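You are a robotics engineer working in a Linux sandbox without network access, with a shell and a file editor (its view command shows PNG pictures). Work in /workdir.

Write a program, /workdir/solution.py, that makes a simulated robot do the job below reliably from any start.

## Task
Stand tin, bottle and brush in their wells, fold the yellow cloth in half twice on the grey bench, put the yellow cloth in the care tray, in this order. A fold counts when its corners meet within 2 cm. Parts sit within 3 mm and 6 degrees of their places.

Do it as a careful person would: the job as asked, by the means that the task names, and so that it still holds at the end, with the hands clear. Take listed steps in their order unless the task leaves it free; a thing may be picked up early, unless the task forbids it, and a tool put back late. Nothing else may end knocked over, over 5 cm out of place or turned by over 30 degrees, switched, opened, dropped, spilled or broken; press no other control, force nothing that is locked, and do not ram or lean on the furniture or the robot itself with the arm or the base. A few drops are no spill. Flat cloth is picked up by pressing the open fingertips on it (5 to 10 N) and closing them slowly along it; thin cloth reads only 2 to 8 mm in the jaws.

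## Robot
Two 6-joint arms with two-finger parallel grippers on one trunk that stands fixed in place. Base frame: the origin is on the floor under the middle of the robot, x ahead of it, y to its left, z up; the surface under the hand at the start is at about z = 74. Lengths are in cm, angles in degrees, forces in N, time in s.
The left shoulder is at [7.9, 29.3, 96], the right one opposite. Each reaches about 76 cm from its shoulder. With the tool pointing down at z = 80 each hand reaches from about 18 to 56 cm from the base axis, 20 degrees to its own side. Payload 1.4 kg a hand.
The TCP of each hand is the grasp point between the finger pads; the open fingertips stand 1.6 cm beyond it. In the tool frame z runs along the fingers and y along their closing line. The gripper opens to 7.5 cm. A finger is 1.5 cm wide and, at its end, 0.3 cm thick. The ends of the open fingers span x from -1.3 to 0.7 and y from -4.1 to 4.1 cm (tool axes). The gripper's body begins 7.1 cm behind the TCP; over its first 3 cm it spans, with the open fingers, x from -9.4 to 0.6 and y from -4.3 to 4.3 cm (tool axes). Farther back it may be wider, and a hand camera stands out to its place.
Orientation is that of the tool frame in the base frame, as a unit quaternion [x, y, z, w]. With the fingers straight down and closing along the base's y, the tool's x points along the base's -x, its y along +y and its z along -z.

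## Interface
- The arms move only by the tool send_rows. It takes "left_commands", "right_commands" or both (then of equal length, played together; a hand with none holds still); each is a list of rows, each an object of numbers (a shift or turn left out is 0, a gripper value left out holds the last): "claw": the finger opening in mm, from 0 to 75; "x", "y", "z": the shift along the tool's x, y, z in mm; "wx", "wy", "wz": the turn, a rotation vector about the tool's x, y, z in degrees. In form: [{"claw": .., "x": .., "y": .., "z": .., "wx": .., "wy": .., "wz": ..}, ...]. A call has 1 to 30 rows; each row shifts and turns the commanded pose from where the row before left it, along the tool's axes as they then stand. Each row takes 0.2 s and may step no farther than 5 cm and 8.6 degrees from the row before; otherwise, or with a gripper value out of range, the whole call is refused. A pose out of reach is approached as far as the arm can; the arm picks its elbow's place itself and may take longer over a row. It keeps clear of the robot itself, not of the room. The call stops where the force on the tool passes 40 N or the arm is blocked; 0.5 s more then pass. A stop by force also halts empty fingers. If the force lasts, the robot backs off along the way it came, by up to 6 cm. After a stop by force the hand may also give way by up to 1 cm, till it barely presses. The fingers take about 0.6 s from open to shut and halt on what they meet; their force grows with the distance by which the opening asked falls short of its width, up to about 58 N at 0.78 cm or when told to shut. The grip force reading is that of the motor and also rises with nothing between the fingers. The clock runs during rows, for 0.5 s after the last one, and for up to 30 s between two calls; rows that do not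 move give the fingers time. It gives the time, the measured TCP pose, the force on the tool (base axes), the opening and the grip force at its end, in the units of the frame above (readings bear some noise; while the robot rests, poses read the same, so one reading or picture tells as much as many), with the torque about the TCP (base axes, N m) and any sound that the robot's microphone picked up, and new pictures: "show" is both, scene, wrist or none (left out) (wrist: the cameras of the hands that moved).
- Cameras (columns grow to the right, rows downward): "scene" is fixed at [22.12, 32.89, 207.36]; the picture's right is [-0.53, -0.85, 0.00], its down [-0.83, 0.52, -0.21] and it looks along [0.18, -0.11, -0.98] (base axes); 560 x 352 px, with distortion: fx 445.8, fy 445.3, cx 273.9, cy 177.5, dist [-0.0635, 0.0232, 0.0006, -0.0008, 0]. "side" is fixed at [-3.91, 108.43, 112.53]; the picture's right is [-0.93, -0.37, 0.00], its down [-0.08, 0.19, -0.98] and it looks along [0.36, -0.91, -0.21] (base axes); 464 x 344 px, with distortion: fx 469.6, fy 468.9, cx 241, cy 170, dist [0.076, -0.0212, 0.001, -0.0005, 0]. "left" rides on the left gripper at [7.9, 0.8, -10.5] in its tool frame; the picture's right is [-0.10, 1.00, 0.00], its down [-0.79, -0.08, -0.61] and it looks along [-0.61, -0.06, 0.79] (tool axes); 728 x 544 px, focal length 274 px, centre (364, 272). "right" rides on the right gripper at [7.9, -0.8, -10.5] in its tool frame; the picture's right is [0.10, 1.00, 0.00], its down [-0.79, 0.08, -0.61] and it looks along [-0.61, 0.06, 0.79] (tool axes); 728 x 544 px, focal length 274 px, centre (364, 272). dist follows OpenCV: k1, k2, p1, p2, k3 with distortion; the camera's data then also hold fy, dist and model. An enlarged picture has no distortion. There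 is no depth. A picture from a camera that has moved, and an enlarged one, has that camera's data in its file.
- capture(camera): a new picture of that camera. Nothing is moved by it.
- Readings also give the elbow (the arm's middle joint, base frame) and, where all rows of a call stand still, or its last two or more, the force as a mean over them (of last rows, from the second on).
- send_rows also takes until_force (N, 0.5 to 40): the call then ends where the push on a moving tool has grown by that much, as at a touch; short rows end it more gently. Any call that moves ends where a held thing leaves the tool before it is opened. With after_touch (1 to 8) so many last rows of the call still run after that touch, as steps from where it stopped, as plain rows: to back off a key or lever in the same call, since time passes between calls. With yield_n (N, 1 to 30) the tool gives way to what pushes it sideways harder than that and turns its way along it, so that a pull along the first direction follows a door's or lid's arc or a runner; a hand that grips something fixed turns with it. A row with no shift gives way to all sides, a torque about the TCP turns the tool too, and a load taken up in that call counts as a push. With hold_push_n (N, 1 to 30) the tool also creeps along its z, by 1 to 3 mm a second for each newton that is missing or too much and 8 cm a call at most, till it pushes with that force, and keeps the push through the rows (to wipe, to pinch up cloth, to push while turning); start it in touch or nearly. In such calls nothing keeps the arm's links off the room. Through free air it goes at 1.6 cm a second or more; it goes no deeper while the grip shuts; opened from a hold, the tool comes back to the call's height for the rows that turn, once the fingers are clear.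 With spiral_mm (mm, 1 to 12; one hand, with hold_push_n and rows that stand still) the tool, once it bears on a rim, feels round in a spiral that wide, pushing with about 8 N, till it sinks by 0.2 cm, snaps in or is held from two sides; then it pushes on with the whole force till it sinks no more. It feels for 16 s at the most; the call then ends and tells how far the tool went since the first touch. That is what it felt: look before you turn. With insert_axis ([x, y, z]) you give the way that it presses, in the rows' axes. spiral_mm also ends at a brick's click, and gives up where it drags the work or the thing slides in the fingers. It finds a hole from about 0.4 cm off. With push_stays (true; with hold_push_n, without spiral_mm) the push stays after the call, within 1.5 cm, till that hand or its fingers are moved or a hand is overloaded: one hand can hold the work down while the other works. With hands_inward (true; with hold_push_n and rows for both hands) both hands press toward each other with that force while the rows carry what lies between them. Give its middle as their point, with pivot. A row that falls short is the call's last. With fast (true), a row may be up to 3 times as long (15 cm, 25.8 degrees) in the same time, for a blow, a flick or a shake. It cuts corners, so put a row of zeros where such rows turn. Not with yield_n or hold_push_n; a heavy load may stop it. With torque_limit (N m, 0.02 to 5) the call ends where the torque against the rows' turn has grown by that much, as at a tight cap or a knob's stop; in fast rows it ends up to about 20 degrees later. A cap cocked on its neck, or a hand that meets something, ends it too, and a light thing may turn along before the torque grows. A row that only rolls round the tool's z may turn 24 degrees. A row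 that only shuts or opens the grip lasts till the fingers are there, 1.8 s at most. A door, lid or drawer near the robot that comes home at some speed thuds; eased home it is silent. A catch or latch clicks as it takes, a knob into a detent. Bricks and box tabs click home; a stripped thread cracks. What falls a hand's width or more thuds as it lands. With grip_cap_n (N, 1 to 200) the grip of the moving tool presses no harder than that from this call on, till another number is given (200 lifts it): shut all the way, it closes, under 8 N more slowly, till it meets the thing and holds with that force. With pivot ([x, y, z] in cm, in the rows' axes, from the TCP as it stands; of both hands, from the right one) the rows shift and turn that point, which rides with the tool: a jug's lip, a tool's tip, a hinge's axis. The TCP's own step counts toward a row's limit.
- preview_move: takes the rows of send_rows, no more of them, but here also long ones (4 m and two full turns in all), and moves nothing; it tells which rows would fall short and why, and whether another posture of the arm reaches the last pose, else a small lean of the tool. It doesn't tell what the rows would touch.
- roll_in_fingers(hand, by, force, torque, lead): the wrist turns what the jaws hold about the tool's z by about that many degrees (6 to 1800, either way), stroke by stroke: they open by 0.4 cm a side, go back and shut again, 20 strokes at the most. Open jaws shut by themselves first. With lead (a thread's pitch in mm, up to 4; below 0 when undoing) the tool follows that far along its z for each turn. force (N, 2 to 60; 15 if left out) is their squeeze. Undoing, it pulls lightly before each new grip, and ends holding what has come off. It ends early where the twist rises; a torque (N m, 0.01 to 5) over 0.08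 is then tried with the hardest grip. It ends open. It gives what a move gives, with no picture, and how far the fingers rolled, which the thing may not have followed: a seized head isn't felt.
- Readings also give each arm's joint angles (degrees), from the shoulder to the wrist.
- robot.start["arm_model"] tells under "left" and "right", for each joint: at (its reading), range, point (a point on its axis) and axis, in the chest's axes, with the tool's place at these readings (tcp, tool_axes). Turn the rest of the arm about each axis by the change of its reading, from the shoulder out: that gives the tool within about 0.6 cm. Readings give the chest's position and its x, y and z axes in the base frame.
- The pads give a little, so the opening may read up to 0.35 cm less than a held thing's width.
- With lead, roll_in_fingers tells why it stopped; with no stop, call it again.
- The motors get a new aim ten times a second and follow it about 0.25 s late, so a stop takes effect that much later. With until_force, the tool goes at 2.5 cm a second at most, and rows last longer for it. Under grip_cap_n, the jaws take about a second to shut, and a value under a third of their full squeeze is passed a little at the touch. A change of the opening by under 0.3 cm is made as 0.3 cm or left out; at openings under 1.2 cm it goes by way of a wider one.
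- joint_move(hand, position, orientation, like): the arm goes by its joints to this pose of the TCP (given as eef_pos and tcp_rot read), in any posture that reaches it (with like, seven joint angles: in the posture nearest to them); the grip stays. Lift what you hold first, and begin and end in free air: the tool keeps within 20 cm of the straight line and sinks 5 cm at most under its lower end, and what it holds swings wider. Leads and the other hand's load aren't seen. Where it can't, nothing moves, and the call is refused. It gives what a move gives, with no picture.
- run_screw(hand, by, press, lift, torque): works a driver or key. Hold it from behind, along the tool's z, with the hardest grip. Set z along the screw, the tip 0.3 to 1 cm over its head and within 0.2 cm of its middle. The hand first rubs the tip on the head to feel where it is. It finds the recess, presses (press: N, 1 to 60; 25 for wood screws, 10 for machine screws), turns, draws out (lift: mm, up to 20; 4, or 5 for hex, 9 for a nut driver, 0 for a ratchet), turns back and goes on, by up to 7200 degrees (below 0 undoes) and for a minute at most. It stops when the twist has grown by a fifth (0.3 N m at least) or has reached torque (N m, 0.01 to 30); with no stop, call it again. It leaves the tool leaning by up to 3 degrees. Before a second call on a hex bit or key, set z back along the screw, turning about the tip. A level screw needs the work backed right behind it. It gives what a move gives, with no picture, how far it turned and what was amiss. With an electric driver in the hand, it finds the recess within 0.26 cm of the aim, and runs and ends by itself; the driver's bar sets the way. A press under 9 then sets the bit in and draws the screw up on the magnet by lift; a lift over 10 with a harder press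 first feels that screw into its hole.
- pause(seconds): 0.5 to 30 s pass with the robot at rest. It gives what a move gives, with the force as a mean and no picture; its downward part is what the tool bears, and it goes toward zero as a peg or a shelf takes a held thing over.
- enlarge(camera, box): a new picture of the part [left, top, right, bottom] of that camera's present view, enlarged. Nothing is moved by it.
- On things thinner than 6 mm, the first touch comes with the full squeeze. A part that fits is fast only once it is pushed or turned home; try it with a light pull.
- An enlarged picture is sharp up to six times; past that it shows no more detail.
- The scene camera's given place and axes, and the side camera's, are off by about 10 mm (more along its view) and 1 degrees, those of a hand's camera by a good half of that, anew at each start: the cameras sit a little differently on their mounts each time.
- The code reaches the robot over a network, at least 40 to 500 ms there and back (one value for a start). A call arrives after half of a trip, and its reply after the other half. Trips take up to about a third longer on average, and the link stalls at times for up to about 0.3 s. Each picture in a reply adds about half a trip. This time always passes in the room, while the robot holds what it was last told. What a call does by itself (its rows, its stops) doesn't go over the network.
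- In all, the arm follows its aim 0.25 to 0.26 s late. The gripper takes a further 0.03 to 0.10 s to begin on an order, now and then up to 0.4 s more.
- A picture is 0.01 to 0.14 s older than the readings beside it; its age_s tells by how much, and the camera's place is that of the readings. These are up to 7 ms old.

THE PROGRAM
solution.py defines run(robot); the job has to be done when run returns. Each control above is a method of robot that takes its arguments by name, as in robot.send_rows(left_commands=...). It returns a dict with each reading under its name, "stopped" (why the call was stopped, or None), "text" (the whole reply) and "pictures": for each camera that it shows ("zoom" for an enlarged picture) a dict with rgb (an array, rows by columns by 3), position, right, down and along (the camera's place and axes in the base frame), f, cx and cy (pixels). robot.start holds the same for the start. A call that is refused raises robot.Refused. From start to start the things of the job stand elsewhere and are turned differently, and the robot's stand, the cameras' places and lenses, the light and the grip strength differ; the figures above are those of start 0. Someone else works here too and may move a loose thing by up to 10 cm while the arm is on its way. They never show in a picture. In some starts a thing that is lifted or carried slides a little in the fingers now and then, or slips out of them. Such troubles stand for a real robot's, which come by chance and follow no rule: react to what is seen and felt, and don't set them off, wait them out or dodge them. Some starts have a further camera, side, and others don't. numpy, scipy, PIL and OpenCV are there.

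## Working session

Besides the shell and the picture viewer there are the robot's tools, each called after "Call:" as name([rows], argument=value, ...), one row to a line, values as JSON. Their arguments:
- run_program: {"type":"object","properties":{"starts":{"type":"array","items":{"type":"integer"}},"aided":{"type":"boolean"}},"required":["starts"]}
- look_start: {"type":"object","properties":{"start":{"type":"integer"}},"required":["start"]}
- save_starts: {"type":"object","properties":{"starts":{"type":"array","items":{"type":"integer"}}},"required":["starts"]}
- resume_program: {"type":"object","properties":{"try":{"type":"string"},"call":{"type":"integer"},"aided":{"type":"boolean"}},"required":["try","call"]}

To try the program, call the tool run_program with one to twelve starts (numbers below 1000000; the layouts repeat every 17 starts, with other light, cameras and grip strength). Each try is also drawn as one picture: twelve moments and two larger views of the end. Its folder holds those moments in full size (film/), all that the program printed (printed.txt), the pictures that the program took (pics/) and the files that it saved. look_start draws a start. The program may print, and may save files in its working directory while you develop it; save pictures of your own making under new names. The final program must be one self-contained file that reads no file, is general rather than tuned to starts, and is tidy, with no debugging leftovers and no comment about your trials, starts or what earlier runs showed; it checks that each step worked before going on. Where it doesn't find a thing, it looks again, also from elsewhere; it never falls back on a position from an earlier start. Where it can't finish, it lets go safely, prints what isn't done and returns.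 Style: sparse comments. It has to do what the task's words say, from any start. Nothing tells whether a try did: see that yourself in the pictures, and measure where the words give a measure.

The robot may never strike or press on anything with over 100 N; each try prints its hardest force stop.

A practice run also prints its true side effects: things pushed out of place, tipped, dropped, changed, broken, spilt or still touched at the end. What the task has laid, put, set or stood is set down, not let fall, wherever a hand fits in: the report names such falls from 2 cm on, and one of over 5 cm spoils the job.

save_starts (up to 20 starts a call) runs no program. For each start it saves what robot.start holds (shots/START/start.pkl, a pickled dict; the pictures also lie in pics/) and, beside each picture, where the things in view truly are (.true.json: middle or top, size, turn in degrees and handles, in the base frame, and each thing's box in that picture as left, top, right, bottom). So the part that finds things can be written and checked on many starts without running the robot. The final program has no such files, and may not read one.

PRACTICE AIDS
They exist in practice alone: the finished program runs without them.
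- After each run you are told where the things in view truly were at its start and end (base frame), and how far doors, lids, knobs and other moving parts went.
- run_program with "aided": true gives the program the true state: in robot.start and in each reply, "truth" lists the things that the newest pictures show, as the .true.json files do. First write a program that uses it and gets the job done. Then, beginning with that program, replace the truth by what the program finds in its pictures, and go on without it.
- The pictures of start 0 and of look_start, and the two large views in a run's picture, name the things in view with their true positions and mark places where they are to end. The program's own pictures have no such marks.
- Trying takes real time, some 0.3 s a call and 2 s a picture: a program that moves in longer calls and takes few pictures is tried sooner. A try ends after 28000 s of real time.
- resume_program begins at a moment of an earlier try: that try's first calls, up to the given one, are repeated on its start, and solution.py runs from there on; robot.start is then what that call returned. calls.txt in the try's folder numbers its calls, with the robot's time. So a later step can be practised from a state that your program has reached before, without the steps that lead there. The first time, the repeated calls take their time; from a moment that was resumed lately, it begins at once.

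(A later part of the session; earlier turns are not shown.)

Call:
run_program(starts=[102,103,104,105,106,107,108,109,110,111,112,113])

```text
start 102: the program ran to its end; ended at 663 s after 363 calls; force stops 0; side effects: none; picture: runs/073_start102/film.png
truly, at the start (base frame, cm): green wax tin middle [28.4, 0.7, 75.2], turned -108.0 degrees; wooden polishing brush middle [29.3, -17.4, 75.4], turned 47.0 degrees; leather cream bottle middle [30.2, -25.4, 77.4], turned -87.0 degrees; yellow cloth middle [41.6, 27.6, 74.1], its own corners [[28.5, 45.5, 74.1], [23.9, 15.6, 74.1], [53.9, 10.4, 74.1], [58.4, 40.3, 74.1]], 100% lying open; grey bench top [63.8, 0.3, 74.0], turned -90.0 degrees; care tray top [47.5, -7.0, 74.6], turned -90.0 degrees; wooden care tray middle [47.5, -14.2, 75.2], turned -90.0 degrees
truly, at the end (base frame, cm): green wax tin middle [53.1, -24.7, 75.8], turned -159.0 degrees; wooden polishing brush middle [43.4, -21.6, 76.0], turned 90.0 degrees; leather cream bottle middle [43.4, -28.3, 78.0], turned -117.0 degrees; yellow cloth middle [45.7, -8.2, 75.1], its own corners [[37.7, -1.8, 76.4], [37.6, -2.3, 76.8], [37.6, -4.1, 76.6], [38.3, -1.6, 74.7]], 27% lying open; grey bench top [63.8, 0.3, 74.0], turned -90.0 degrees; care tray top [47.5, -7.0, 74.6], turned -90.0 degrees; glue brush middle [4.2, 80.6, 76.3], turned -170.0 degrees; wooden care tray middle [47.5, -14.2, 75.2], turned -90.0 degrees
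All steps are done.

start 103: the program ran to its end; ended at 490 s after 368 calls; force stops 0; side effects: none; picture: runs/073_start103/film.png
truly, at the start (base frame, cm): green wax tin middle [38.7, -9.0, 75.2], turned -86.0 degrees; wooden polishing brush middle [40.3, -30.0, 75.4], turned 2.0 degrees; leather cream bottle middle [38.3, -39.3, 77.4], turned -66.0 degrees; yellow cloth middle [53.2, 15.3, 74.1], its own corners [[37.3, 30.7, 74.1], [37.8, 0.5, 74.1], [68.2, 0.4, 74.1], [67.6, 30.7, 74.1]], 100% lying open; grey bench top [73.7, -9.7, 74.0], turned -90.0 degrees; care tray top [57.5, -17.0, 74.6], turned -90.0 degrees
truly, at the end (base frame, cm): green wax tin middle [63.2, -34.7, 75.8], turned -126.0 degrees; wooden polishing brush middle [53.5, -31.6, 76.0], turned -90.0 degrees; leather cream bottle middle [53.5, -38.1, 78.0], turned -56.0 degrees; yellow cloth middle [58.2, -17.5, 75.2], its own corners [[50.2, -11.1, 74.8], [51.6, -9.7, 75.7], [51.4, -10.7, 75.7], [50.5, -10.9, 74.7]], 27% lying open; grey bench top [73.7, -9.7, 74.0], turned -90.0 degrees; care tray top [57.5, -17.0, 74.6], turned -90.0 degrees; glue brush middle [14.2, 70.6, 76.3], turned -170.0 degrees; crusted glue pot middle [-8.1, 79.6, 81.3], turned 180.0 degrees; glue-caked board middle [-8.3, 79.6, 77.0], turned -179.0 degrees; wooden care tray middle [57.5, -24.2, 75.2], turned -90.0 degrees
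All steps are done.

start 104: the program ran to its end; ended at 665 s after 346 calls; force stops 0; side effects: none; picture: runs/073_start104/film.png
truly, at the start (base frame, cm): green wax tin middle [35.9, -5.9, 75.2], turned -87.0 degrees; wooden polishing brush middle [34.9, -18.1, 75.4], turned 150.0 degrees; leather cream bottle middle [33.8, -34.1, 77.4], turned -108.0 degrees; yellow cloth middle [53.1, 21.5, 74.1], its own corners [[38.0, 37.8, 74.1], [36.9, 7.5, 74.1], [67.3, 5.8, 74.1], [68.4, 36.1, 74.1]], 100% lying open; grey bench top [68.7, -4.7, 74.0], turned -90.0 degrees; care tray top [52.5, -12.0, 74.6], turned -90.0 degrees; wooden care tray middle [52.5, -19.2, 75.2], turned -90.0 degrees
truly, at the end (base frame, cm): green wax tin middle [58.1, -29.7, 75.8], turned -127.0 degrees; wooden polishing brush middle [48.4, -26.7, 76.0], turned 90.0 degrees; leather cream bottle middle [48.5, -33.2, 78.0], turned -102.0 degrees; yellow cloth middle [52.2, -12.2, 75.2], its own corners [[45.6, -3.5, 74.8], [47.9, -4.0, 75.7], [48.0, -4.6, 75.7], [44.7, -3.6, 74.7]], 28% lying open; grey bench top [68.7, -4.7, 74.0], turned -90.0 degrees; care tray top [52.5, -12.0, 74.6], turned -90.0 degrees; glue brush middle [9.2, 75.6, 76.3], turned -170.0 degrees; white charger middle [22.7, 86.8, 86.6], turned -90.0 degrees; wooden care tray middle [52.5, -19.2, 75.2], turned -90.0 degrees
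All steps are done.

start 105: the program ran to its end; ended at 666 s after 385 calls; force stops 0; side effects: none; picture: runs/073_start105/film.png
truly, at the start (base frame, cm): green wax tin middle [37.1, -15.5, 75.2], turned -101.0 degrees; wooden polishing brush middle [39.1, -28.6, 75.4], turned -126.0 degrees; leather cream bottle middle [42.6, -36.1, 77.4], turned -73.0 degrees; yellow cloth middle [54.0, 18.8, 74.1], its own corners [[37.0, 33.1, 74.1], [39.7, 2.9, 74.1], [70.0, 5.0, 74.1], [67.3, 35.2, 74.1]], 100% lying open; grey bench top [73.7, -9.7, 74.0], turned -90.0 degrees; care tray top [57.5, -17.0, 74.6], turned -90.0 degrees
truly, at the end (base frame, cm): green wax tin middle [63.1, -34.8, 75.8], turned -131.0 degrees; wooden polishing brush middle [53.5, -31.6, 76.0], turned -90.0 degrees; leather cream bottle middle [53.4, -38.3, 78.0], turned -72.0 degrees; yellow cloth middle [58.3, -16.5, 75.1], its own corners [[52.3, -8.2, 74.9], [52.0, -9.1, 75.6], [51.8, -9.4, 75.8], [50.8, -8.5, 74.7]], 28% lying open; grey bench top [73.7, -9.7, 74.0], turned -90.0 degrees; care tray top [57.5, -17.0, 74.6], turned -90.0 degrees; glue brush middle [14.2, 70.6, 76.3], turned -170.0 degrees; white charger middle [27.7, 81.8, 86.6], turned -90.0 degrees; glue-caked board middle [-8.3, 79.6, 77.0], turned -179.0 degrees; wooden care tray middle [57.5, -24.2, 75.2], turned -90.0 degrees
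All steps are done.

start 106: the program ran to its end; ended at 587 s after 366 calls; force stops 0; side effects: none; picture: runs/073_start106/film.png
truly, at the start (base frame, cm): green wax tin middle [39.8, -11.7, 75.2], turned -80.0 degrees; wooden polishing brush middle [40.3, -25.4, 75.4], turned -136.0 degrees; leather cream bottle middle [42.4, -36.7, 77.4], turned -73.0 degrees; yellow cloth middle [53.2, 19.4, 74.1], its own corners [[37.5, 35.1, 74.1], [37.6, 4.8, 74.1], [67.9, 4.3, 74.1], [67.9, 34.5, 74.1]], 100% lying open; grey bench top [73.7, -9.7, 74.0], turned -90.0 degrees; care tray top [57.5, -17.0, 74.6], turned -90.0 degrees
truly, at the end (base frame, cm): green wax tin middle [63.2, -34.9, 75.8], turned -105.0 degrees; wooden polishing brush middle [53.6, -31.8, 76.0], turned -91.0 degrees; leather cream bottle middle [53.5, -38.3, 78.0], turned -74.0 degrees; yellow cloth middle [57.0, -16.4, 75.1], its own corners [[47.9, -8.7, 74.8], [52.7, -8.8, 75.7], [53.3, -9.1, 75.7], [47.9, -9.3, 74.7]], 30% lying open; grey bench top [73.7, -9.7, 74.0], turned -90.0 degrees; care tray top [57.6, -17.2, 74.6], turned -90.0 degrees; wooden care tray middle [57.5, -24.4, 75.2], turned -90.0 degrees
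All steps are done.

start 107: the program ran to its end; ended at 577 s after 351 calls; force stops 0; side effects: none; picture: runs/073_start107/film.png
truly, at the start (base frame, cm): green wax tin middle [39.3, -16.3, 75.2], turned -105.0 degrees; wooden polishing brush middle [40.0, -29.9, 75.4], turned 47.0 degrees; leather cream bottle middle [40.9, -39.4, 77.4], turned -84.0 degrees; yellow cloth middle [54.2, 11.4, 74.1], its own corners [[38.5, 27.0, 74.1], [38.6, -3.2, 74.1], [69.0, -3.7, 74.1], [68.9, 26.6, 74.1]], 100% lying open; grey bench top [73.7, -9.7, 74.0], turned -90.0 degrees; care tray top [57.5, -17.0, 74.6], turned -90.0 degrees
truly, at the end (base frame, cm): green wax tin middle [63.1, -34.7, 75.8], turned -138.0 degrees; wooden polishing brush middle [53.5, -31.5, 76.0], turned 90.0 degrees; leather cream bottle middle [53.4, -38.2, 78.0], turned -79.0 degrees; yellow cloth middle [57.4, -17.0, 75.1], its own corners [[50.3, -9.2, 74.8], [51.6, -8.4, 75.6], [51.3, -9.7, 75.6], [50.5, -9.7, 74.7]], 27% lying open; grey bench top [73.7, -9.7, 74.0], turned -90.0 degrees; care tray top [57.5, -17.0, 74.6], turned -90.0 degrees; wooden care tray middle [57.5, -24.2, 75.2], turned -90.0 degrees
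All steps are done.

start 108: the program ran to its end; ended at 536 s after 345 calls; force stops 0; side effects: none; picture: runs/073_start108/film.png
truly, at the start (base frame, cm): green wax tin middle [35.3, -5.2, 75.2], turned -113.0 degrees; wooden polishing brush middle [34.1, -18.5, 75.4], turned -114.0 degrees; leather cream bottle middle [36.0, -28.0, 77.4], turned -86.0 degrees; yellow cloth middle [53.0, 25.0, 74.1], its own corners [[33.6, 35.8, 74.1], [42.0, 6.7, 74.1], [71.3, 14.5, 74.1], [63.0, 43.6, 74.1]], 100% lying open; grey bench top [68.8, 0.3, 74.0], turned -90.0 degrees; care tray top [52.5, -7.0, 74.6], turned -90.0 degrees; wooden care tray middle [52.5, -14.2, 75.2], turned -90.0 degrees
truly, at the end (base frame, cm): green wax tin middle [58.1, -24.7, 75.8], turned -140.0 degrees; wooden polishing brush middle [48.5, -21.7, 76.0], turned -90.0 degrees; leather cream bottle middle [48.5, -28.2, 78.0], turned -87.0 degrees; yellow cloth middle [53.1, -7.6, 75.1], its own corners [[44.9, -0.4, 74.9], [47.3, -0.1, 75.6], [47.0, -1.4, 75.7], [44.6, -0.4, 74.7]], 28% lying open; grey bench top [68.8, 0.3, 74.0], turned -90.0 degrees; care tray top [52.5, -7.0, 74.6], turned -90.0 degrees; glue brush middle [9.2, 80.6, 76.3], turned -170.0 degrees; white charger middle [22.7, 91.8, 86.6], turned -90.0 degrees; wooden care tray middle [52.5, -14.2, 75.2], turned -90.0 degrees
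truly, parts that move: brown mailer right front ear turns from 90 (shut) to 0 (open) degrees: -0 at the start, -0 to -0 on the way, -0 at the end; brown mailer front wall turns from 90 (shut) to 0 (open) degrees: 0 at the start, 0 to 0 on the way, 0 at the end; brown mailer left front ear turns from 90 (shut) to 0 (open) degrees: -0 at the start, -0 to -0 on the way, -0 at the end
All steps are done.

start 109: the program ran to its end; ended at 562 s after 414 calls; force stops 0; side effects: none; picture: runs/073_start109/film.png
truly, at the start (base frame, cm): green wax tin middle [39.6, -16.5, 75.2], turned -90.0 degrees; wooden polishing brush middle [39.1, -28.1, 75.4], turned 129.0 degrees; leather cream bottle middle [39.2, -36.9, 77.4], turned -101.0 degrees; yellow cloth middle [55.9, 14.1, 74.1], its own corners [[36.8, 25.4, 74.1], [44.4, -3.9, 74.1], [74.0, 3.2, 74.1], [66.4, 32.5, 74.1]], 100% lying open; grey bench top [73.7, -9.7, 74.0], turned -90.0 degrees; care tray top [57.5, -17.0, 74.6], turned -90.0 degrees; wooden care tray middle [57.5, -24.2, 75.2], turned -90.0 degrees
truly, at the end (base frame, cm): green wax tin middle [63.2, -34.8, 75.8], turned -113.0 degrees; wooden polishing brush middle [53.6, -31.5, 76.0], turned 90.0 degrees; leather cream bottle middle [53.5, -38.2, 78.0], turned -100.0 degrees; yellow cloth middle [57.2, -16.9, 75.0], its own corners [[50.7, -9.2, 74.9], [50.6, -9.7, 75.6], [50.2, -10.0, 75.9], [49.5, -9.4, 74.7]], 27% lying open; grey bench top [73.7, -9.7, 74.0], turned -90.0 degrees; care tray top [57.5, -17.0, 74.6], turned -90.0 degrees; glue brush middle [14.2, 70.6, 76.3], turned -170.0 degrees; white charger middle [27.7, 81.8, 86.6], turned -90.0 degrees; crusted glue pot middle [-8.1, 79.6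, 81.3], turned 180.0 degrees; glue-caked board middle [-8.3, 79.6, 77.0], turned -179.0 degrees; wooden care tray middle [57.5, -24.2, 75.2], turned -90.0 degrees
All steps are done.

start 110: the program ran to its end; ended at 466 s after 341 calls; force stops 0; side effects: none; picture: runs/073_start110/film.png
truly, at the start (base frame, cm): green wax tin middle [38.9, -13.2, 75.2], turned -73.0 degrees; wooden polishing brush middle [37.7, -28.7, 75.4], turned -7.0 degrees; leather cream bottle middle [41.9, -38.1, 77.4], turned -104.0 degrees; yellow cloth middle [50.4, 15.3, 74.1], its own corners [[33.3, 29.5, 74.1], [36.2, -0.6, 74.1], [66.5, 1.6, 74.1], [63.7, 31.7, 74.1]], 100% lying open; grey bench top [73.7, -9.7, 74.0], turned -90.0 degrees; care tray top [57.5, -17.0, 74.6], turned -90.0 degrees; wooden care tray middle [57.5, -24.2, 75.2], turned -90.0 degrees
truly, at the end (base frame, cm): green wax tin middle [63.1, -34.7, 75.8], turned -103.0 degrees; wooden polishing brush middle [53.6, -31.5, 76.0], turned -90.0 degrees; leather cream bottle middle [53.5, -38.2, 78.0], turned -99.0 degrees; yellow cloth middle [57.4, -17.1, 75.1], its own corners [[50.7, -9.3, 74.8], [51.2, -9.0, 75.3], [51.2, -9.4, 75.5], [50.3, -10.1, 74.7]], 26% lying open; grey bench top [73.7, -9.7, 74.0], turned -90.0 degrees; care tray top [57.5, -17.0, 74.6], turned -90.0 degrees; glue brush middle [14.2, 70.6, 76.3], turned -170.0 degrees; white charger middle [27.7, 81.8, 86.6], turned -90.0 degrees; crusted glue pot middle [-8.1, 79.6, 81.3], turned 180.0 degrees; glue-caked board middle [-8.3, 79.6, 77.0], turned -179.0 degrees; wooden care tray middle [57.5, -24.2, 75.2], turned -90.0 degrees
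All steps are done.

start 111: the program ran to its end; ended at 481 s after 337 calls; force stops 0; side effects: none; picture: runs/073_start111/film.png
truly, at the start (base frame, cm): green wax tin middle [27.8, -16.7, 75.2], turned -108.0 degrees; wooden polishing brush middle [30.3, -30.4, 75.4], turned 147.0 degrees; leather cream bottle middle [28.3, -40.7, 77.4], turned -88.0 degrees; yellow cloth middle [46.8, 11.5, 74.1], its own corners [[34.3, 29.8, 74.1], [28.7, 0.1, 74.1], [58.5, -6.1, 74.1], [64.0, 23.6, 74.1]], 100% lying open; grey bench top [63.7, -14.7, 74.0], turned -90.0 degrees; care tray top [47.5, -22.0, 74.6], turned -90.0 degrees; wooden care tray middle [47.5, -29.2, 75.2], turned -90.0 degrees
truly, at the end (base frame, cm): green wax tin middle [53.3, -39.7, 75.8], turned -148.0 degrees; wooden polishing brush middle [43.4, -36.5, 76.0], turned 90.0 degrees; leather cream bottle middle [43.4, -43.1, 78.0], turned -79.0 degrees; yellow cloth middle [46.3, -21.9, 75.1], its own corners [[38.7, -14.3, 74.7], [40.3, -13.7, 75.8], [40.6, -14.9, 75.6], [38.5, -14.8, 74.7]], 29% lying open; grey bench top [63.7, -14.7, 74.0], turned -90.0 degrees; care tray top [47.5, -22.0, 74.6], turned -90.0 degrees; glue brush middle [4.2, 65.6, 76.3], turned -170.0 degrees; white charger middle [17.7, 76.8, 86.6], turned -90.0 degrees; wooden care tray middle [47.5, -29.2, 75.2], turned -90.0 degrees; crusted glue pot middle [-18.1, 74.6, 81.3], turned 180.0 degrees; glue-caked board middle [-18.3, 74.6, 77.0], turned -179.0 degrees; thread spool middle [15.4, 93.3, 79.6], turned 180.0 degrees
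All steps are done.

start 112: the program ran to its end; ended at 519 s after 374 calls; force stops 0; side effects: none; picture: runs/073_start112/film.png
truly, at the start (base frame, cm): green wax tin middle [32.2, -11.1, 75.2], turned -94.0 degrees; wooden polishing brush middle [33.9, -24.1, 75.4], turned 65.0 degrees; leather cream bottle middle [33.9, -32.2, 77.4], turned -118.0 degrees; yellow cloth middle [47.7, 21.5, 74.1], its own corners [[38.1, 41.4, 74.1], [28.2, 12.8, 74.1], [56.7, 2.4, 74.1], [66.6, 31.0, 74.1]], 100% lying open; grey bench top [68.7, -4.7, 74.0], turned -90.0 degrees; care tray top [52.5, -12.0, 74.6], turned -90.0 degrees; wooden care tray middle [52.5, -19.2, 75.2], turned -90.0 degrees
truly, at the end (base frame, cm): green wax tin middle [58.2, -29.8, 75.8], turned -132.0 degrees; wooden polishing brush middle [48.3, -26.6, 76.0], turned 90.0 degrees; leather cream bottle middle [48.4, -33.3, 78.0], turned -117.0 degrees; yellow cloth middle [51.2, -12.3, 75.1], its own corners [[43.6, -4.8, 74.8], [44.4, -4.9, 75.9], [44.8, -5.6, 75.7], [43.7, -5.3, 74.7]], 28% lying open; grey bench top [68.7, -4.7, 74.0], turned -90.0 degrees; care tray top [52.4, -12.0, 74.6], turned -90.0 degrees; white charger middle [22.7, 86.8, 86.6], turned -90.0 degrees; wooden care tray middle [52.4, -19.2, 75.2], turned -90.0 degrees
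All steps are done.

start 113: the program ran to its end; ended at 277 s after 165 calls; force stops 0; side effects: none; picture: runs/073_start113/film.png
truly, at the start (base frame, cm): green wax tin middle [40.8, -14.8, 75.2], turned -110.0 degrees; wooden polishing brush middle [39.9, -28.7, 75.4], turned -38.0 degrees; leather cream bottle middle [39.5, -38.2, 77.4], turned -64.0 degrees; yellow cloth middle [56.2, 13.7, 74.1], its own corners [[39.7, 28.5, 74.1], [41.4, -1.7, 74.1], [71.8, -0.5, 74.1], [70.0, 29.7, 74.1]], 100% lying open; grey bench top [73.7, -9.7, 74.0], turned -90.0 degrees; care tray top [57.5, -17.0, 74.6], turned -90.0 degrees; wooden care tray middle [57.5, -24.2, 75.2], turned -90.0 degrees
truly, at the end (base frame, cm): green wax tin middle [63.1, -34.7, 75.8], turned -139.0 degrees; wooden polishing brush middle [53.5, -31.6, 76.0], turned -90.0 degrees; leather cream bottle middle [53.4, -38.2, 78.0], turned -64.0 degrees; yellow cloth middle [56.2, 13.7, 74.1], its own corners [[39.7, 28.5, 74.1], [41.4, -1.7, 74.1], [71.8, -0.5, 74.1], [70.0, 29.7, 74.1]], 100% lying open; grey bench top [73.7, -9.7, 74.0], turned -90.0 degrees; care tray top [57.5, -17.0, 74.6], turned -90.0 degrees; glue brush middle [14.2, 70.6, 76.3], turned -170.0 degrees; wooden care tray middle [57.5, -24.2, 75.2], turned -90.0 degrees
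Not done: fold the cloth once, fold the cloth a second time, put the cloth in the tray (the left arm could not be calibrated).
```

```bash
cd /workdir && ls runs/073_start106/ runs/073_start106/pics | tail -60 && cat dev/w1.py && cat dev/nop.py dev/ksum.sh dev/dbg.py
```

```text
148_right.json
148_right.png
155_right.json
155_right.png
157_right.json
157_right.png
160_right.json
160_right.png
167_left.json
167_left.png
170_left.json
170_left.png
173_left.json
173_left.png
177_left.json
177_left.png
180_left.json
180_left.png
183_left.json
183_left.png
188_left.json
188_left.png
190_left.json
190_left.png
193_zoom.json
193_zoom.png
218_zoom.json
218_zoom.png
224_left.json
224_left.png
225_right.json
225_right.png
245_left.json
245_left.png
246_right.json
246_right.png
249_left.json
249_left.png
250_right.json
250_right.png
262_left.json
262_left.png
301_left.json
301_left.png
305_left.json
305_left.png
322_left.json
322_left.png
324_left.json
324_left.png
347_left.json
347_left.png
376_right.json
376_right.png
378_right.json
378_right.png
385_right.json
385_right.png
410_right.json
410_right.png
NAMES = dict(tin='green wax tin', bottle='leather cream bottle', brush='wooden polishing brush')
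SHOTS = []; RIG = []
def true_part(rig, p):
    t = rig.robot.truth[NAMES[p.name]]; c = apply(TW(rig), t['centre'])
    return flat(c[0], c[1], t['yaw'] + 90 + bearing(TW(rig)[:3, 0]), c[2] - p.height / 2), t.get('tilt')
def true_tray(rig):
    t = rig.robot.truth['care tray']; return TW(rig) @ flat(*t['top'][:2], t['yaw'] + 90) @ flat(0, -7.2, 0, 0)
_look = Rig.look
def _look2(rig, arm):
    view = _look(rig, arm); T = TW(rig)
    SHOTS.append(dict(n=rig.robot.n, tag=arm.name, cam=view.pose, tool=arm.pose, read=arm.read, opening=arm.opening, tray=rig.tray, TW=T, truth=dict(rig.robot.truth)))
    _pk.dump(SHOTS, open('shots.pkl', 'wb')); return view
Rig.look = _look2
def traced(name, show=lambda *a: ''):
    f = globals()[name]
    def g(*a, **k):
        r = f(*a, **k); LOG(name.upper(), show(r, *a)); return r
    globals()[name] = g
def _err(rig, p, pose):
    g, tilt = true_part(rig, p); return None if pose is None else (pose[:3, 3] - g[:3, 3]).round(2)
def _well(r, rig, view, p, pose, parts):
    g, tilt = true_part(rig, p); tr = (inverse(true_tray(rig) @ p.seat) @ g)[:3, 3]
    if r is None: return '%s MISSING tray true %s tilt %s' % (p.name, tr, tilt)
    m = inverse(r @ p.seat) @ pose; return '%s seen %s tilt %.1f true %s tilt %s err %s seated %s' % (p.name, m[:3, 3], np.degrees(np.arccos(m[2, 2])), tr, tilt, m[:3, 3] - tr, is_seated(p, pose, r))
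traced('tray_behind', _well)
_sh = Part.seen_held
def _sh2(p, view, tool, held):
    r = _sh(p, view, tool, held)
    if r is None: LOG('HELD MISSING', p.name)
    elif norm((r - held)[:3, 3]) > 0.5: LOG('SLID', p.name, (r - held)[:3, 3])
    return r
Part.seen_held = _sh2
traced('put_back', lambda r, rig, p, *a: p.name)
traced('spot', lambda r, rig, v, p, *a: '%s %s' % (p.name, _err(rig, p, r)))
traced('pick_up', lambda r, rig, p, *a: '%s %s w %.2f' % (p.name, None if r is None else _err(rig, p, rig.right.pose @ r), rig.right.opening))
traced('carry', lambda r, rig, p, *a: '%s %s' % (p.name, r))
traced('lower_into_well', lambda r, rig, p, *a: '%s %s' % (p.name, r[1]))
KEYS = [(28.5, 45.5), (37, 31), (38.0, 37.8), (37, 33), (37.5, 35.1), (38, 27), (34, 36), (37, 25), (33, 30), (34.3, 29.8), (38, 41), (40, 28), (24.7, 28.8), (33, 44), (32, 34), (34, 38), (42, 27)]
def layout(robot):
    c = np.array([t for t in robot.start['truth'] if t['name'] == 'yellow cloth'][0]['own_corners'][0][:2])
    return int(np.argmin(np.linalg.norm(np.array(KEYS) - c, axis=1)))
RIG = []
def r1(a): return np.round(np.asarray(a, float), 1).ravel().tolist()
def TC(shot=None):
    rig = RIG[0]; C = true_corners(rig)
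    if shot: zoom(rig, shot if shot in rig.robot.start['pictures'] else 'scene', C.mean(0) * [1, 1, 0] + [0, 0, max(C[:, 2].mean(), 77)], 18); C = true_corners(rig)
    if not hasattr(rig, 'o'): rig.o = np.argsort([(bearing(c - C.mean(0)) - 90) % 360 for c in C])
    return C[rig.o]
def rel(C, ref, way): return r1(np.array([(C - ref) @ way, (C - ref) @ np.cross(UP, way), C[..., 2] - BENCH]).T)
def wrapf(name, after=None, before=None):
    f = globals()[name]
    def g(*a, **k):
        b = before(*a) if before else None
        r = f(*a, **k)
        try:
            if after: LOG(name.upper(), after(r, b, *a))
        except Exception as e: LOG('wrapper', name, repr(e))
        return r
    globals()[name] = g
def mx(C): return 'max %.1f' % max(norm(a - b) for a in C for b in C)
def _cc(r, b, view, guess, *a):
    if r is None: return 'None'
    C = TC(); RIG[0].B = C[[3, 2]]; d = np.linalg.norm((C - r)[:, :2], axis=1); return [(int(i), r1((r - C[i])[:2]), r1(C[i, 2] - BENCH)) for i in np.argsort(d)[:2] if d[i] < 3]
wrapf('cloth_corner', _cc)
wrapf('find_edge', lambda r, b, rig, g, o, *a: r1((r - rig.tray[:3, 3] - [-24.5, 73.5, 0]) @ o))
wrapf('find_cloth', lambda r, b, rig, *a: (r1((r.middle - TC().mean(0))[:2]), r1([r.length, r.width, bearing(r.far)])))
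wrapf('take_corners', lambda r, b, rig, c, *a: (r is not None, rig.left.opening, rig.right.opening, [rel(C, tip_of(a.pose), AHEAD) for a, C in zip(rig.arms, TC('side'))]))
def g1(C): return r1(C[0] - C[3]), r1(C[1] - C[2])
wrapf('lay_in_two', lambda r, b, rig, *a: (r is not None, g1(TC('side'))))
def sdir(C): return 'dir %.0f' % bearing(C[1] + C[2] - C[0] - C[3])
def peek(rig, arm):
    if PEEK: rig.robot.enlarge(camera=arm.name, box=[224, 90, 504, 300])
PEEK = True
def stack(way=None, shot=None):
    C = TC(shot); return 'RB', r1(C[2] - C[1]), 'LB', r1(C[3] - C[1]), 'LT', r1(C[0] - C[1]), mx(C)
def holder(): return min(RIG[0].arms, key=lambda a: norm(tip_of(a.pose) - TC().mean(0)))
def layers(C): return 'L', r1(C[0] - C[3]), 'R', r1(C[1] - C[2])
def stack(way=None, shot=None):
    C = TC(shot); return 'LT', r1(C[0] - C[3]), 'RT', r1(C[1] - C[3]), 'RB', r1(C[2] - C[3]), mx(C)
def note(tag):
    rig = RIG[0]
    if not hasattr(rig, 'second'): return
    C = TC('side'); tip = tip_of(rig.left.pose)
    far = np.r_[heading(ASKEW), 0]; D = C - tip
    M = np.array([far, np.cross(UP, far), UP])
    if tag in ('SHUT', 'HANG'): LOG(tag, rig.left.opening, rig.right.opening, 'T', r1(M @ D[1]), 'B', r1(M @ D[2]), 'low T-B', r1(M @ (C[0] - C[3])))
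    else: LOG(tag, stack())
def top(rig, middle, tag, arm=None):
    arm = arm or rig.left; view = rig.look(arm)
    u = view.pixels(np.array([middle]))[0]; u = np.clip(u, [160, 120], [568, 424]).astype(int)
    rig.robot.enlarge(camera=arm.name, box=[int(u[0] - 160), int(u[1] - 120), int(u[0] + 160), int(u[1] + 120)]); LOG(tag, stack())
wrapf('turn_strip', lambda r, b, rig, *a: (layers(TC('side')), 'dir', round(bearing(TC()[3] - TC()[2])), r1(TC()[2, :2])), lambda rig, *a: setattr(rig, 'second', 1))
wrapf('turn_stack', lambda r, b, rig, *a: stack(None, 'side'))

wrapf('fold_again', lambda r, b, rig, *a: (top(rig, r.middle, 'TOP'), stack(), round(bearing(r.far)), r1([r.length, r.width])))
wrapf('pat', lambda r, b, rig, *a: g1(TC()))
def _tip(r, b, rig, arm, *a):
    peek(rig, arm); return r, arm.opening, stack(None, 'side')
wrapf('take_tip', _tip)
def _sheet(r, b, rig, arm, middle, length, width, *a):
    if length < 25 or hasattr(rig, 'second'): return r1([r.length, r.width])
    C = TC(); right = unit((C[2] - C[3]) * [1, 1, 0]); far = np.cross(UP, right); u, w = (r.outline - C[3]) @ right, (r.outline - C[3]) @ far
    LOG('STRIP far', r1([np.median(w[(abs(u - a) < 1) & (w > 8)]) for a in (4, 15, 26)]), 'near', r1([np.median(w[(abs(u - a) < 1) & (w < 8)]) for a in (8, 15, 22)]), 'Bdrag', r1((C[[3, 2]] - rig.B)[:, 0]))
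wrapf('see_sheet', _sheet)
wrapf('is_in_tray', lambda r, b, rig: (top(rig, TC().mean(0) - [7, -7, 0], 'TRAYTOP', rig.right), bool(r), stack(LEFT), 'at', r1(apply(inverse(rig.tray), TC().mean(0)))))
_locate = locate_tray
def locate_tray(rig):
    _locate(rig); RIG.append(rig); TW(rig); TC(); rig.k = layout(rig.robot); rig.tray0 = true_tray(rig)
    if 'VARY' in globals(): v = VARY(rig.k); globals().update(v); LOG('V', *['%s=%s' % i for i in v.items()])
def part_report(rig):
    out = []
    for p in make_parts():
        g, tilt = true_part(rig, p); m = inverse(true_tray(rig) @ p.seat) @ g
        out.append((p.name, r1(m[:3, 3]), tilt) + (() if p.round else (round(wrap(bearing(m[:3, 0]), 180)),)))
    return out, 'tray', r1((true_tray(rig) - rig.tray0)[:2, 3])
_run = run
def print(*a): LOG('PRINT', *a)
@guarded
def run(robot):
    robot = Spy(robot); _run(robot)
    rig = RIG[0]; zoom(rig, 'scene', rig.tray[:3, 3], 28); LOG('END', part_report(rig), stack(LEFT))

def stand_in_well(*a): pass
#!/bin/bash
for d in $(ls -d runs/$1_start* | sort -t t -k3 -n); do echo "== ${d#*start} $(grep '^V ' $d/dbg.txt | sed 's/END_//g')"; grep -E "^(${2:-LAY_IN_TWO|OPENED|LAY_IN_FOUR|TAKE_TIP|IS_IN}|UNF|PRINT Not.*[a-z]\)\.)|Error" $d/dbg.txt | sed -E 's/[][(),{}:]//g; s/ True//; s/LAY_IN_//; s/IS_IN_//; s/TAKE_//' | tr -d "'" | cut -c1-150; done
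# ---- development aids
import pickle as _pk, time as _time, warnings as _w
_w.simplefilter('ignore')
np.set_printoptions(precision=2, suppress=True, linewidth=220)
_T0 = _time.time()
def LOG(*a):
    with open('dbg.txt', 'a') as f: f.write(' '.join(map(str, a)) + '\n')
class Spy:
    def __init__(s, robot):
        s.r = robot; s.start = robot.start; s.Refused = robot.Refused; s.n = 0; s.truth = {t['name']: t for t in robot.start.get('truth', [])}; s.clock = 0
    def __getattr__(s, name):
        def call(**kw):
            t = _time.time(); r = getattr(s.r, name)(**kw); s.n += 1; s.last = r
            for x in r.get('truth', []): s.truth[x['name']] = x
            rows = max([len(v) for k, v in kw.items() if k.endswith('commands')] + [0])
            if rows and not r.get('stopped') and r['clock'] - s.clock < 0.2 * rows + 0.4: LOG('SHORT', [l[:200] for l in r['text'].split('\n') if 'row' in l])
            s.clock = r.get('clock', s.clock)
            hs = [h for h in ('left', 'right') if h + '_commands' in kw or kw.get('hand') == h]
            LOG('  #%d %s t=%.1f real=%.1f' % (s.n, name, s.clock, _time.time() - t), {k: (len(v) if k.endswith('commands') else v) for k, v in kw.items() if k not in ('position', 'orientation', 'like')},
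                *['%s p=%s F=%s T=%s w=%.2f g=%.0f' % (h[0], r[h + '_eef_pos'], r[h + '_ft_force'], r[h + '_ft_torque'], r[h + '_grip_width'], r[h + '_gripper_force']) for h in hs], r.get('stopped') or '')
            return r
        return call
_add = Arm.add_sighting
def _add2(self, read, camera, fit, guess, pivot):
    e = self.as_true(read, self.errors) @ self.camera_on_tool
    tcp = self.as_true(read, self.errors)[:3, 3]
    LOG('sighting', self.name, len(self.sightings), 'hits', fit.hits, 'share %.2f' % fit.share, 'predicted miss', change_of(tcp, camera @ inverse(e)))
    _add(self, read, camera, fit, guess, pivot)
Arm.add_sighting = _add2
def TW(rig):
    if not hasattr(rig, 'TW'):
        O = np.array(rig.robot.truth['care tray']['top']) + [0, -7.2, -0.6]
        rig.TW = rig.tray @ inverse(flat(O[0], O[1]))
    return rig.TW
def true_corners(rig):
    return apply(TW(rig), rig.robot.truth['yellow cloth']['own_corners'])
def zoom(rig, cam, P, half):
    P = apply(inverse(TW(rig)), P)
    if cam not in rig.robot.start['pictures']: return
    p = rig.robot.start['pictures'][cam]; q = np.array([p['right'], p['down'], p['along']]) @ (np.array(P) - p['position'])
    u = q[:2] / q[2] * p['f'] + [p['cx'], p['cy']]; H, W = p['rgb'].shape[:2]; a = half * p['f'] / q[2]; c = a * H / W
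    u = np.clip(u, [a, c], [W - a, H - c])
    return rig.robot.enlarge(camera=cam, box=[int(u[0] - a), int(u[1] - c), int(u[0] + a), int(u[1] + c)])
def tips(arm):
    return apply(arm.pose, [[0.1, s * (arm.opening / 2 + 0.15), 1.6] for s in (-1, 1)])
def setup(robot, arms='rl'):
    robot = Spy(robot); rig = Rig(robot)
    locate_tray(rig)
    if robot.truth: TW(rig)
    park(rig, rig.left)
    for arm in (rig.right, rig.left):
        if arm.name[0] in arms: survey(rig, arm)
        if arm is rig.right: park(rig, arm)
    return rig
def guarded(f):
    def run(robot):
        import traceback
        try: f(robot)
        except Unfinished as why: LOG('UNFINISHED', why)
        except Exception: LOG('UNFINISHED crash', traceback.format_exc())
    return run
def save_state(rig, name, **extra):
    import zlib, base64
    d = dict(arms=[dict(a.__dict__) for a in rig.arms], rig={k: v for k, v in rig.__dict__.items() if k not in ('robot', 'arms', 'left', 'right', 'overhead')}, extra=extra, truth=rig.robot.truth,
             overhead=(dict(rig.overhead[0], rgb=np.zeros_like(rig.overhead[0]['rgb'])), rig.overhead[1]), cams={c: dict(p, rgb=np.zeros_like(p['rgb'])) for c, p in rig.robot.start['pictures'].items()})
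    open(name + '.state', 'w').write(base64.b64encode(zlib.compress(_pk.dumps(d))).decode())
    LOG('STATE', name, 'call', rig.robot.n, 'clock', rig.robot.clock, 'at', rig.left.read[:3, 3])
def load_state(robot):
    import zlib, base64
    now = np.r_[robot.start['left_eef_pos'], robot.start['right_eef_pos']]
    d = min((_pk.loads(zlib.decompress(base64.b64decode(s))) for s in STATES), key=lambda d: norm(np.r_[d['arms'][0]['read'][:3, 3], d['arms'][1]['read'][:3, 3]] - now))
    rig = Rig.__new__(Rig); rig.__dict__.update(d['rig']); rig.robot = Spy(robot); rig.robot.start = dict(robot.start, pictures=d['cams']); rig.overhead = d['overhead']
    rig.robot.truth = {**d['truth'], **rig.robot.truth}
    rig.arms = rig.left, rig.right = Arm.__new__(Arm), Arm.__new__(Arm)
    for a, v in zip(rig.arms, d['arms']): a.__dict__.update(v)
    LOG('resumed, off by', np.r_[rig.left.read[:3, 3], rig.right.read[:3, 3]] - now)
    rig.note(robot.start)
    return rig, d['extra']
```

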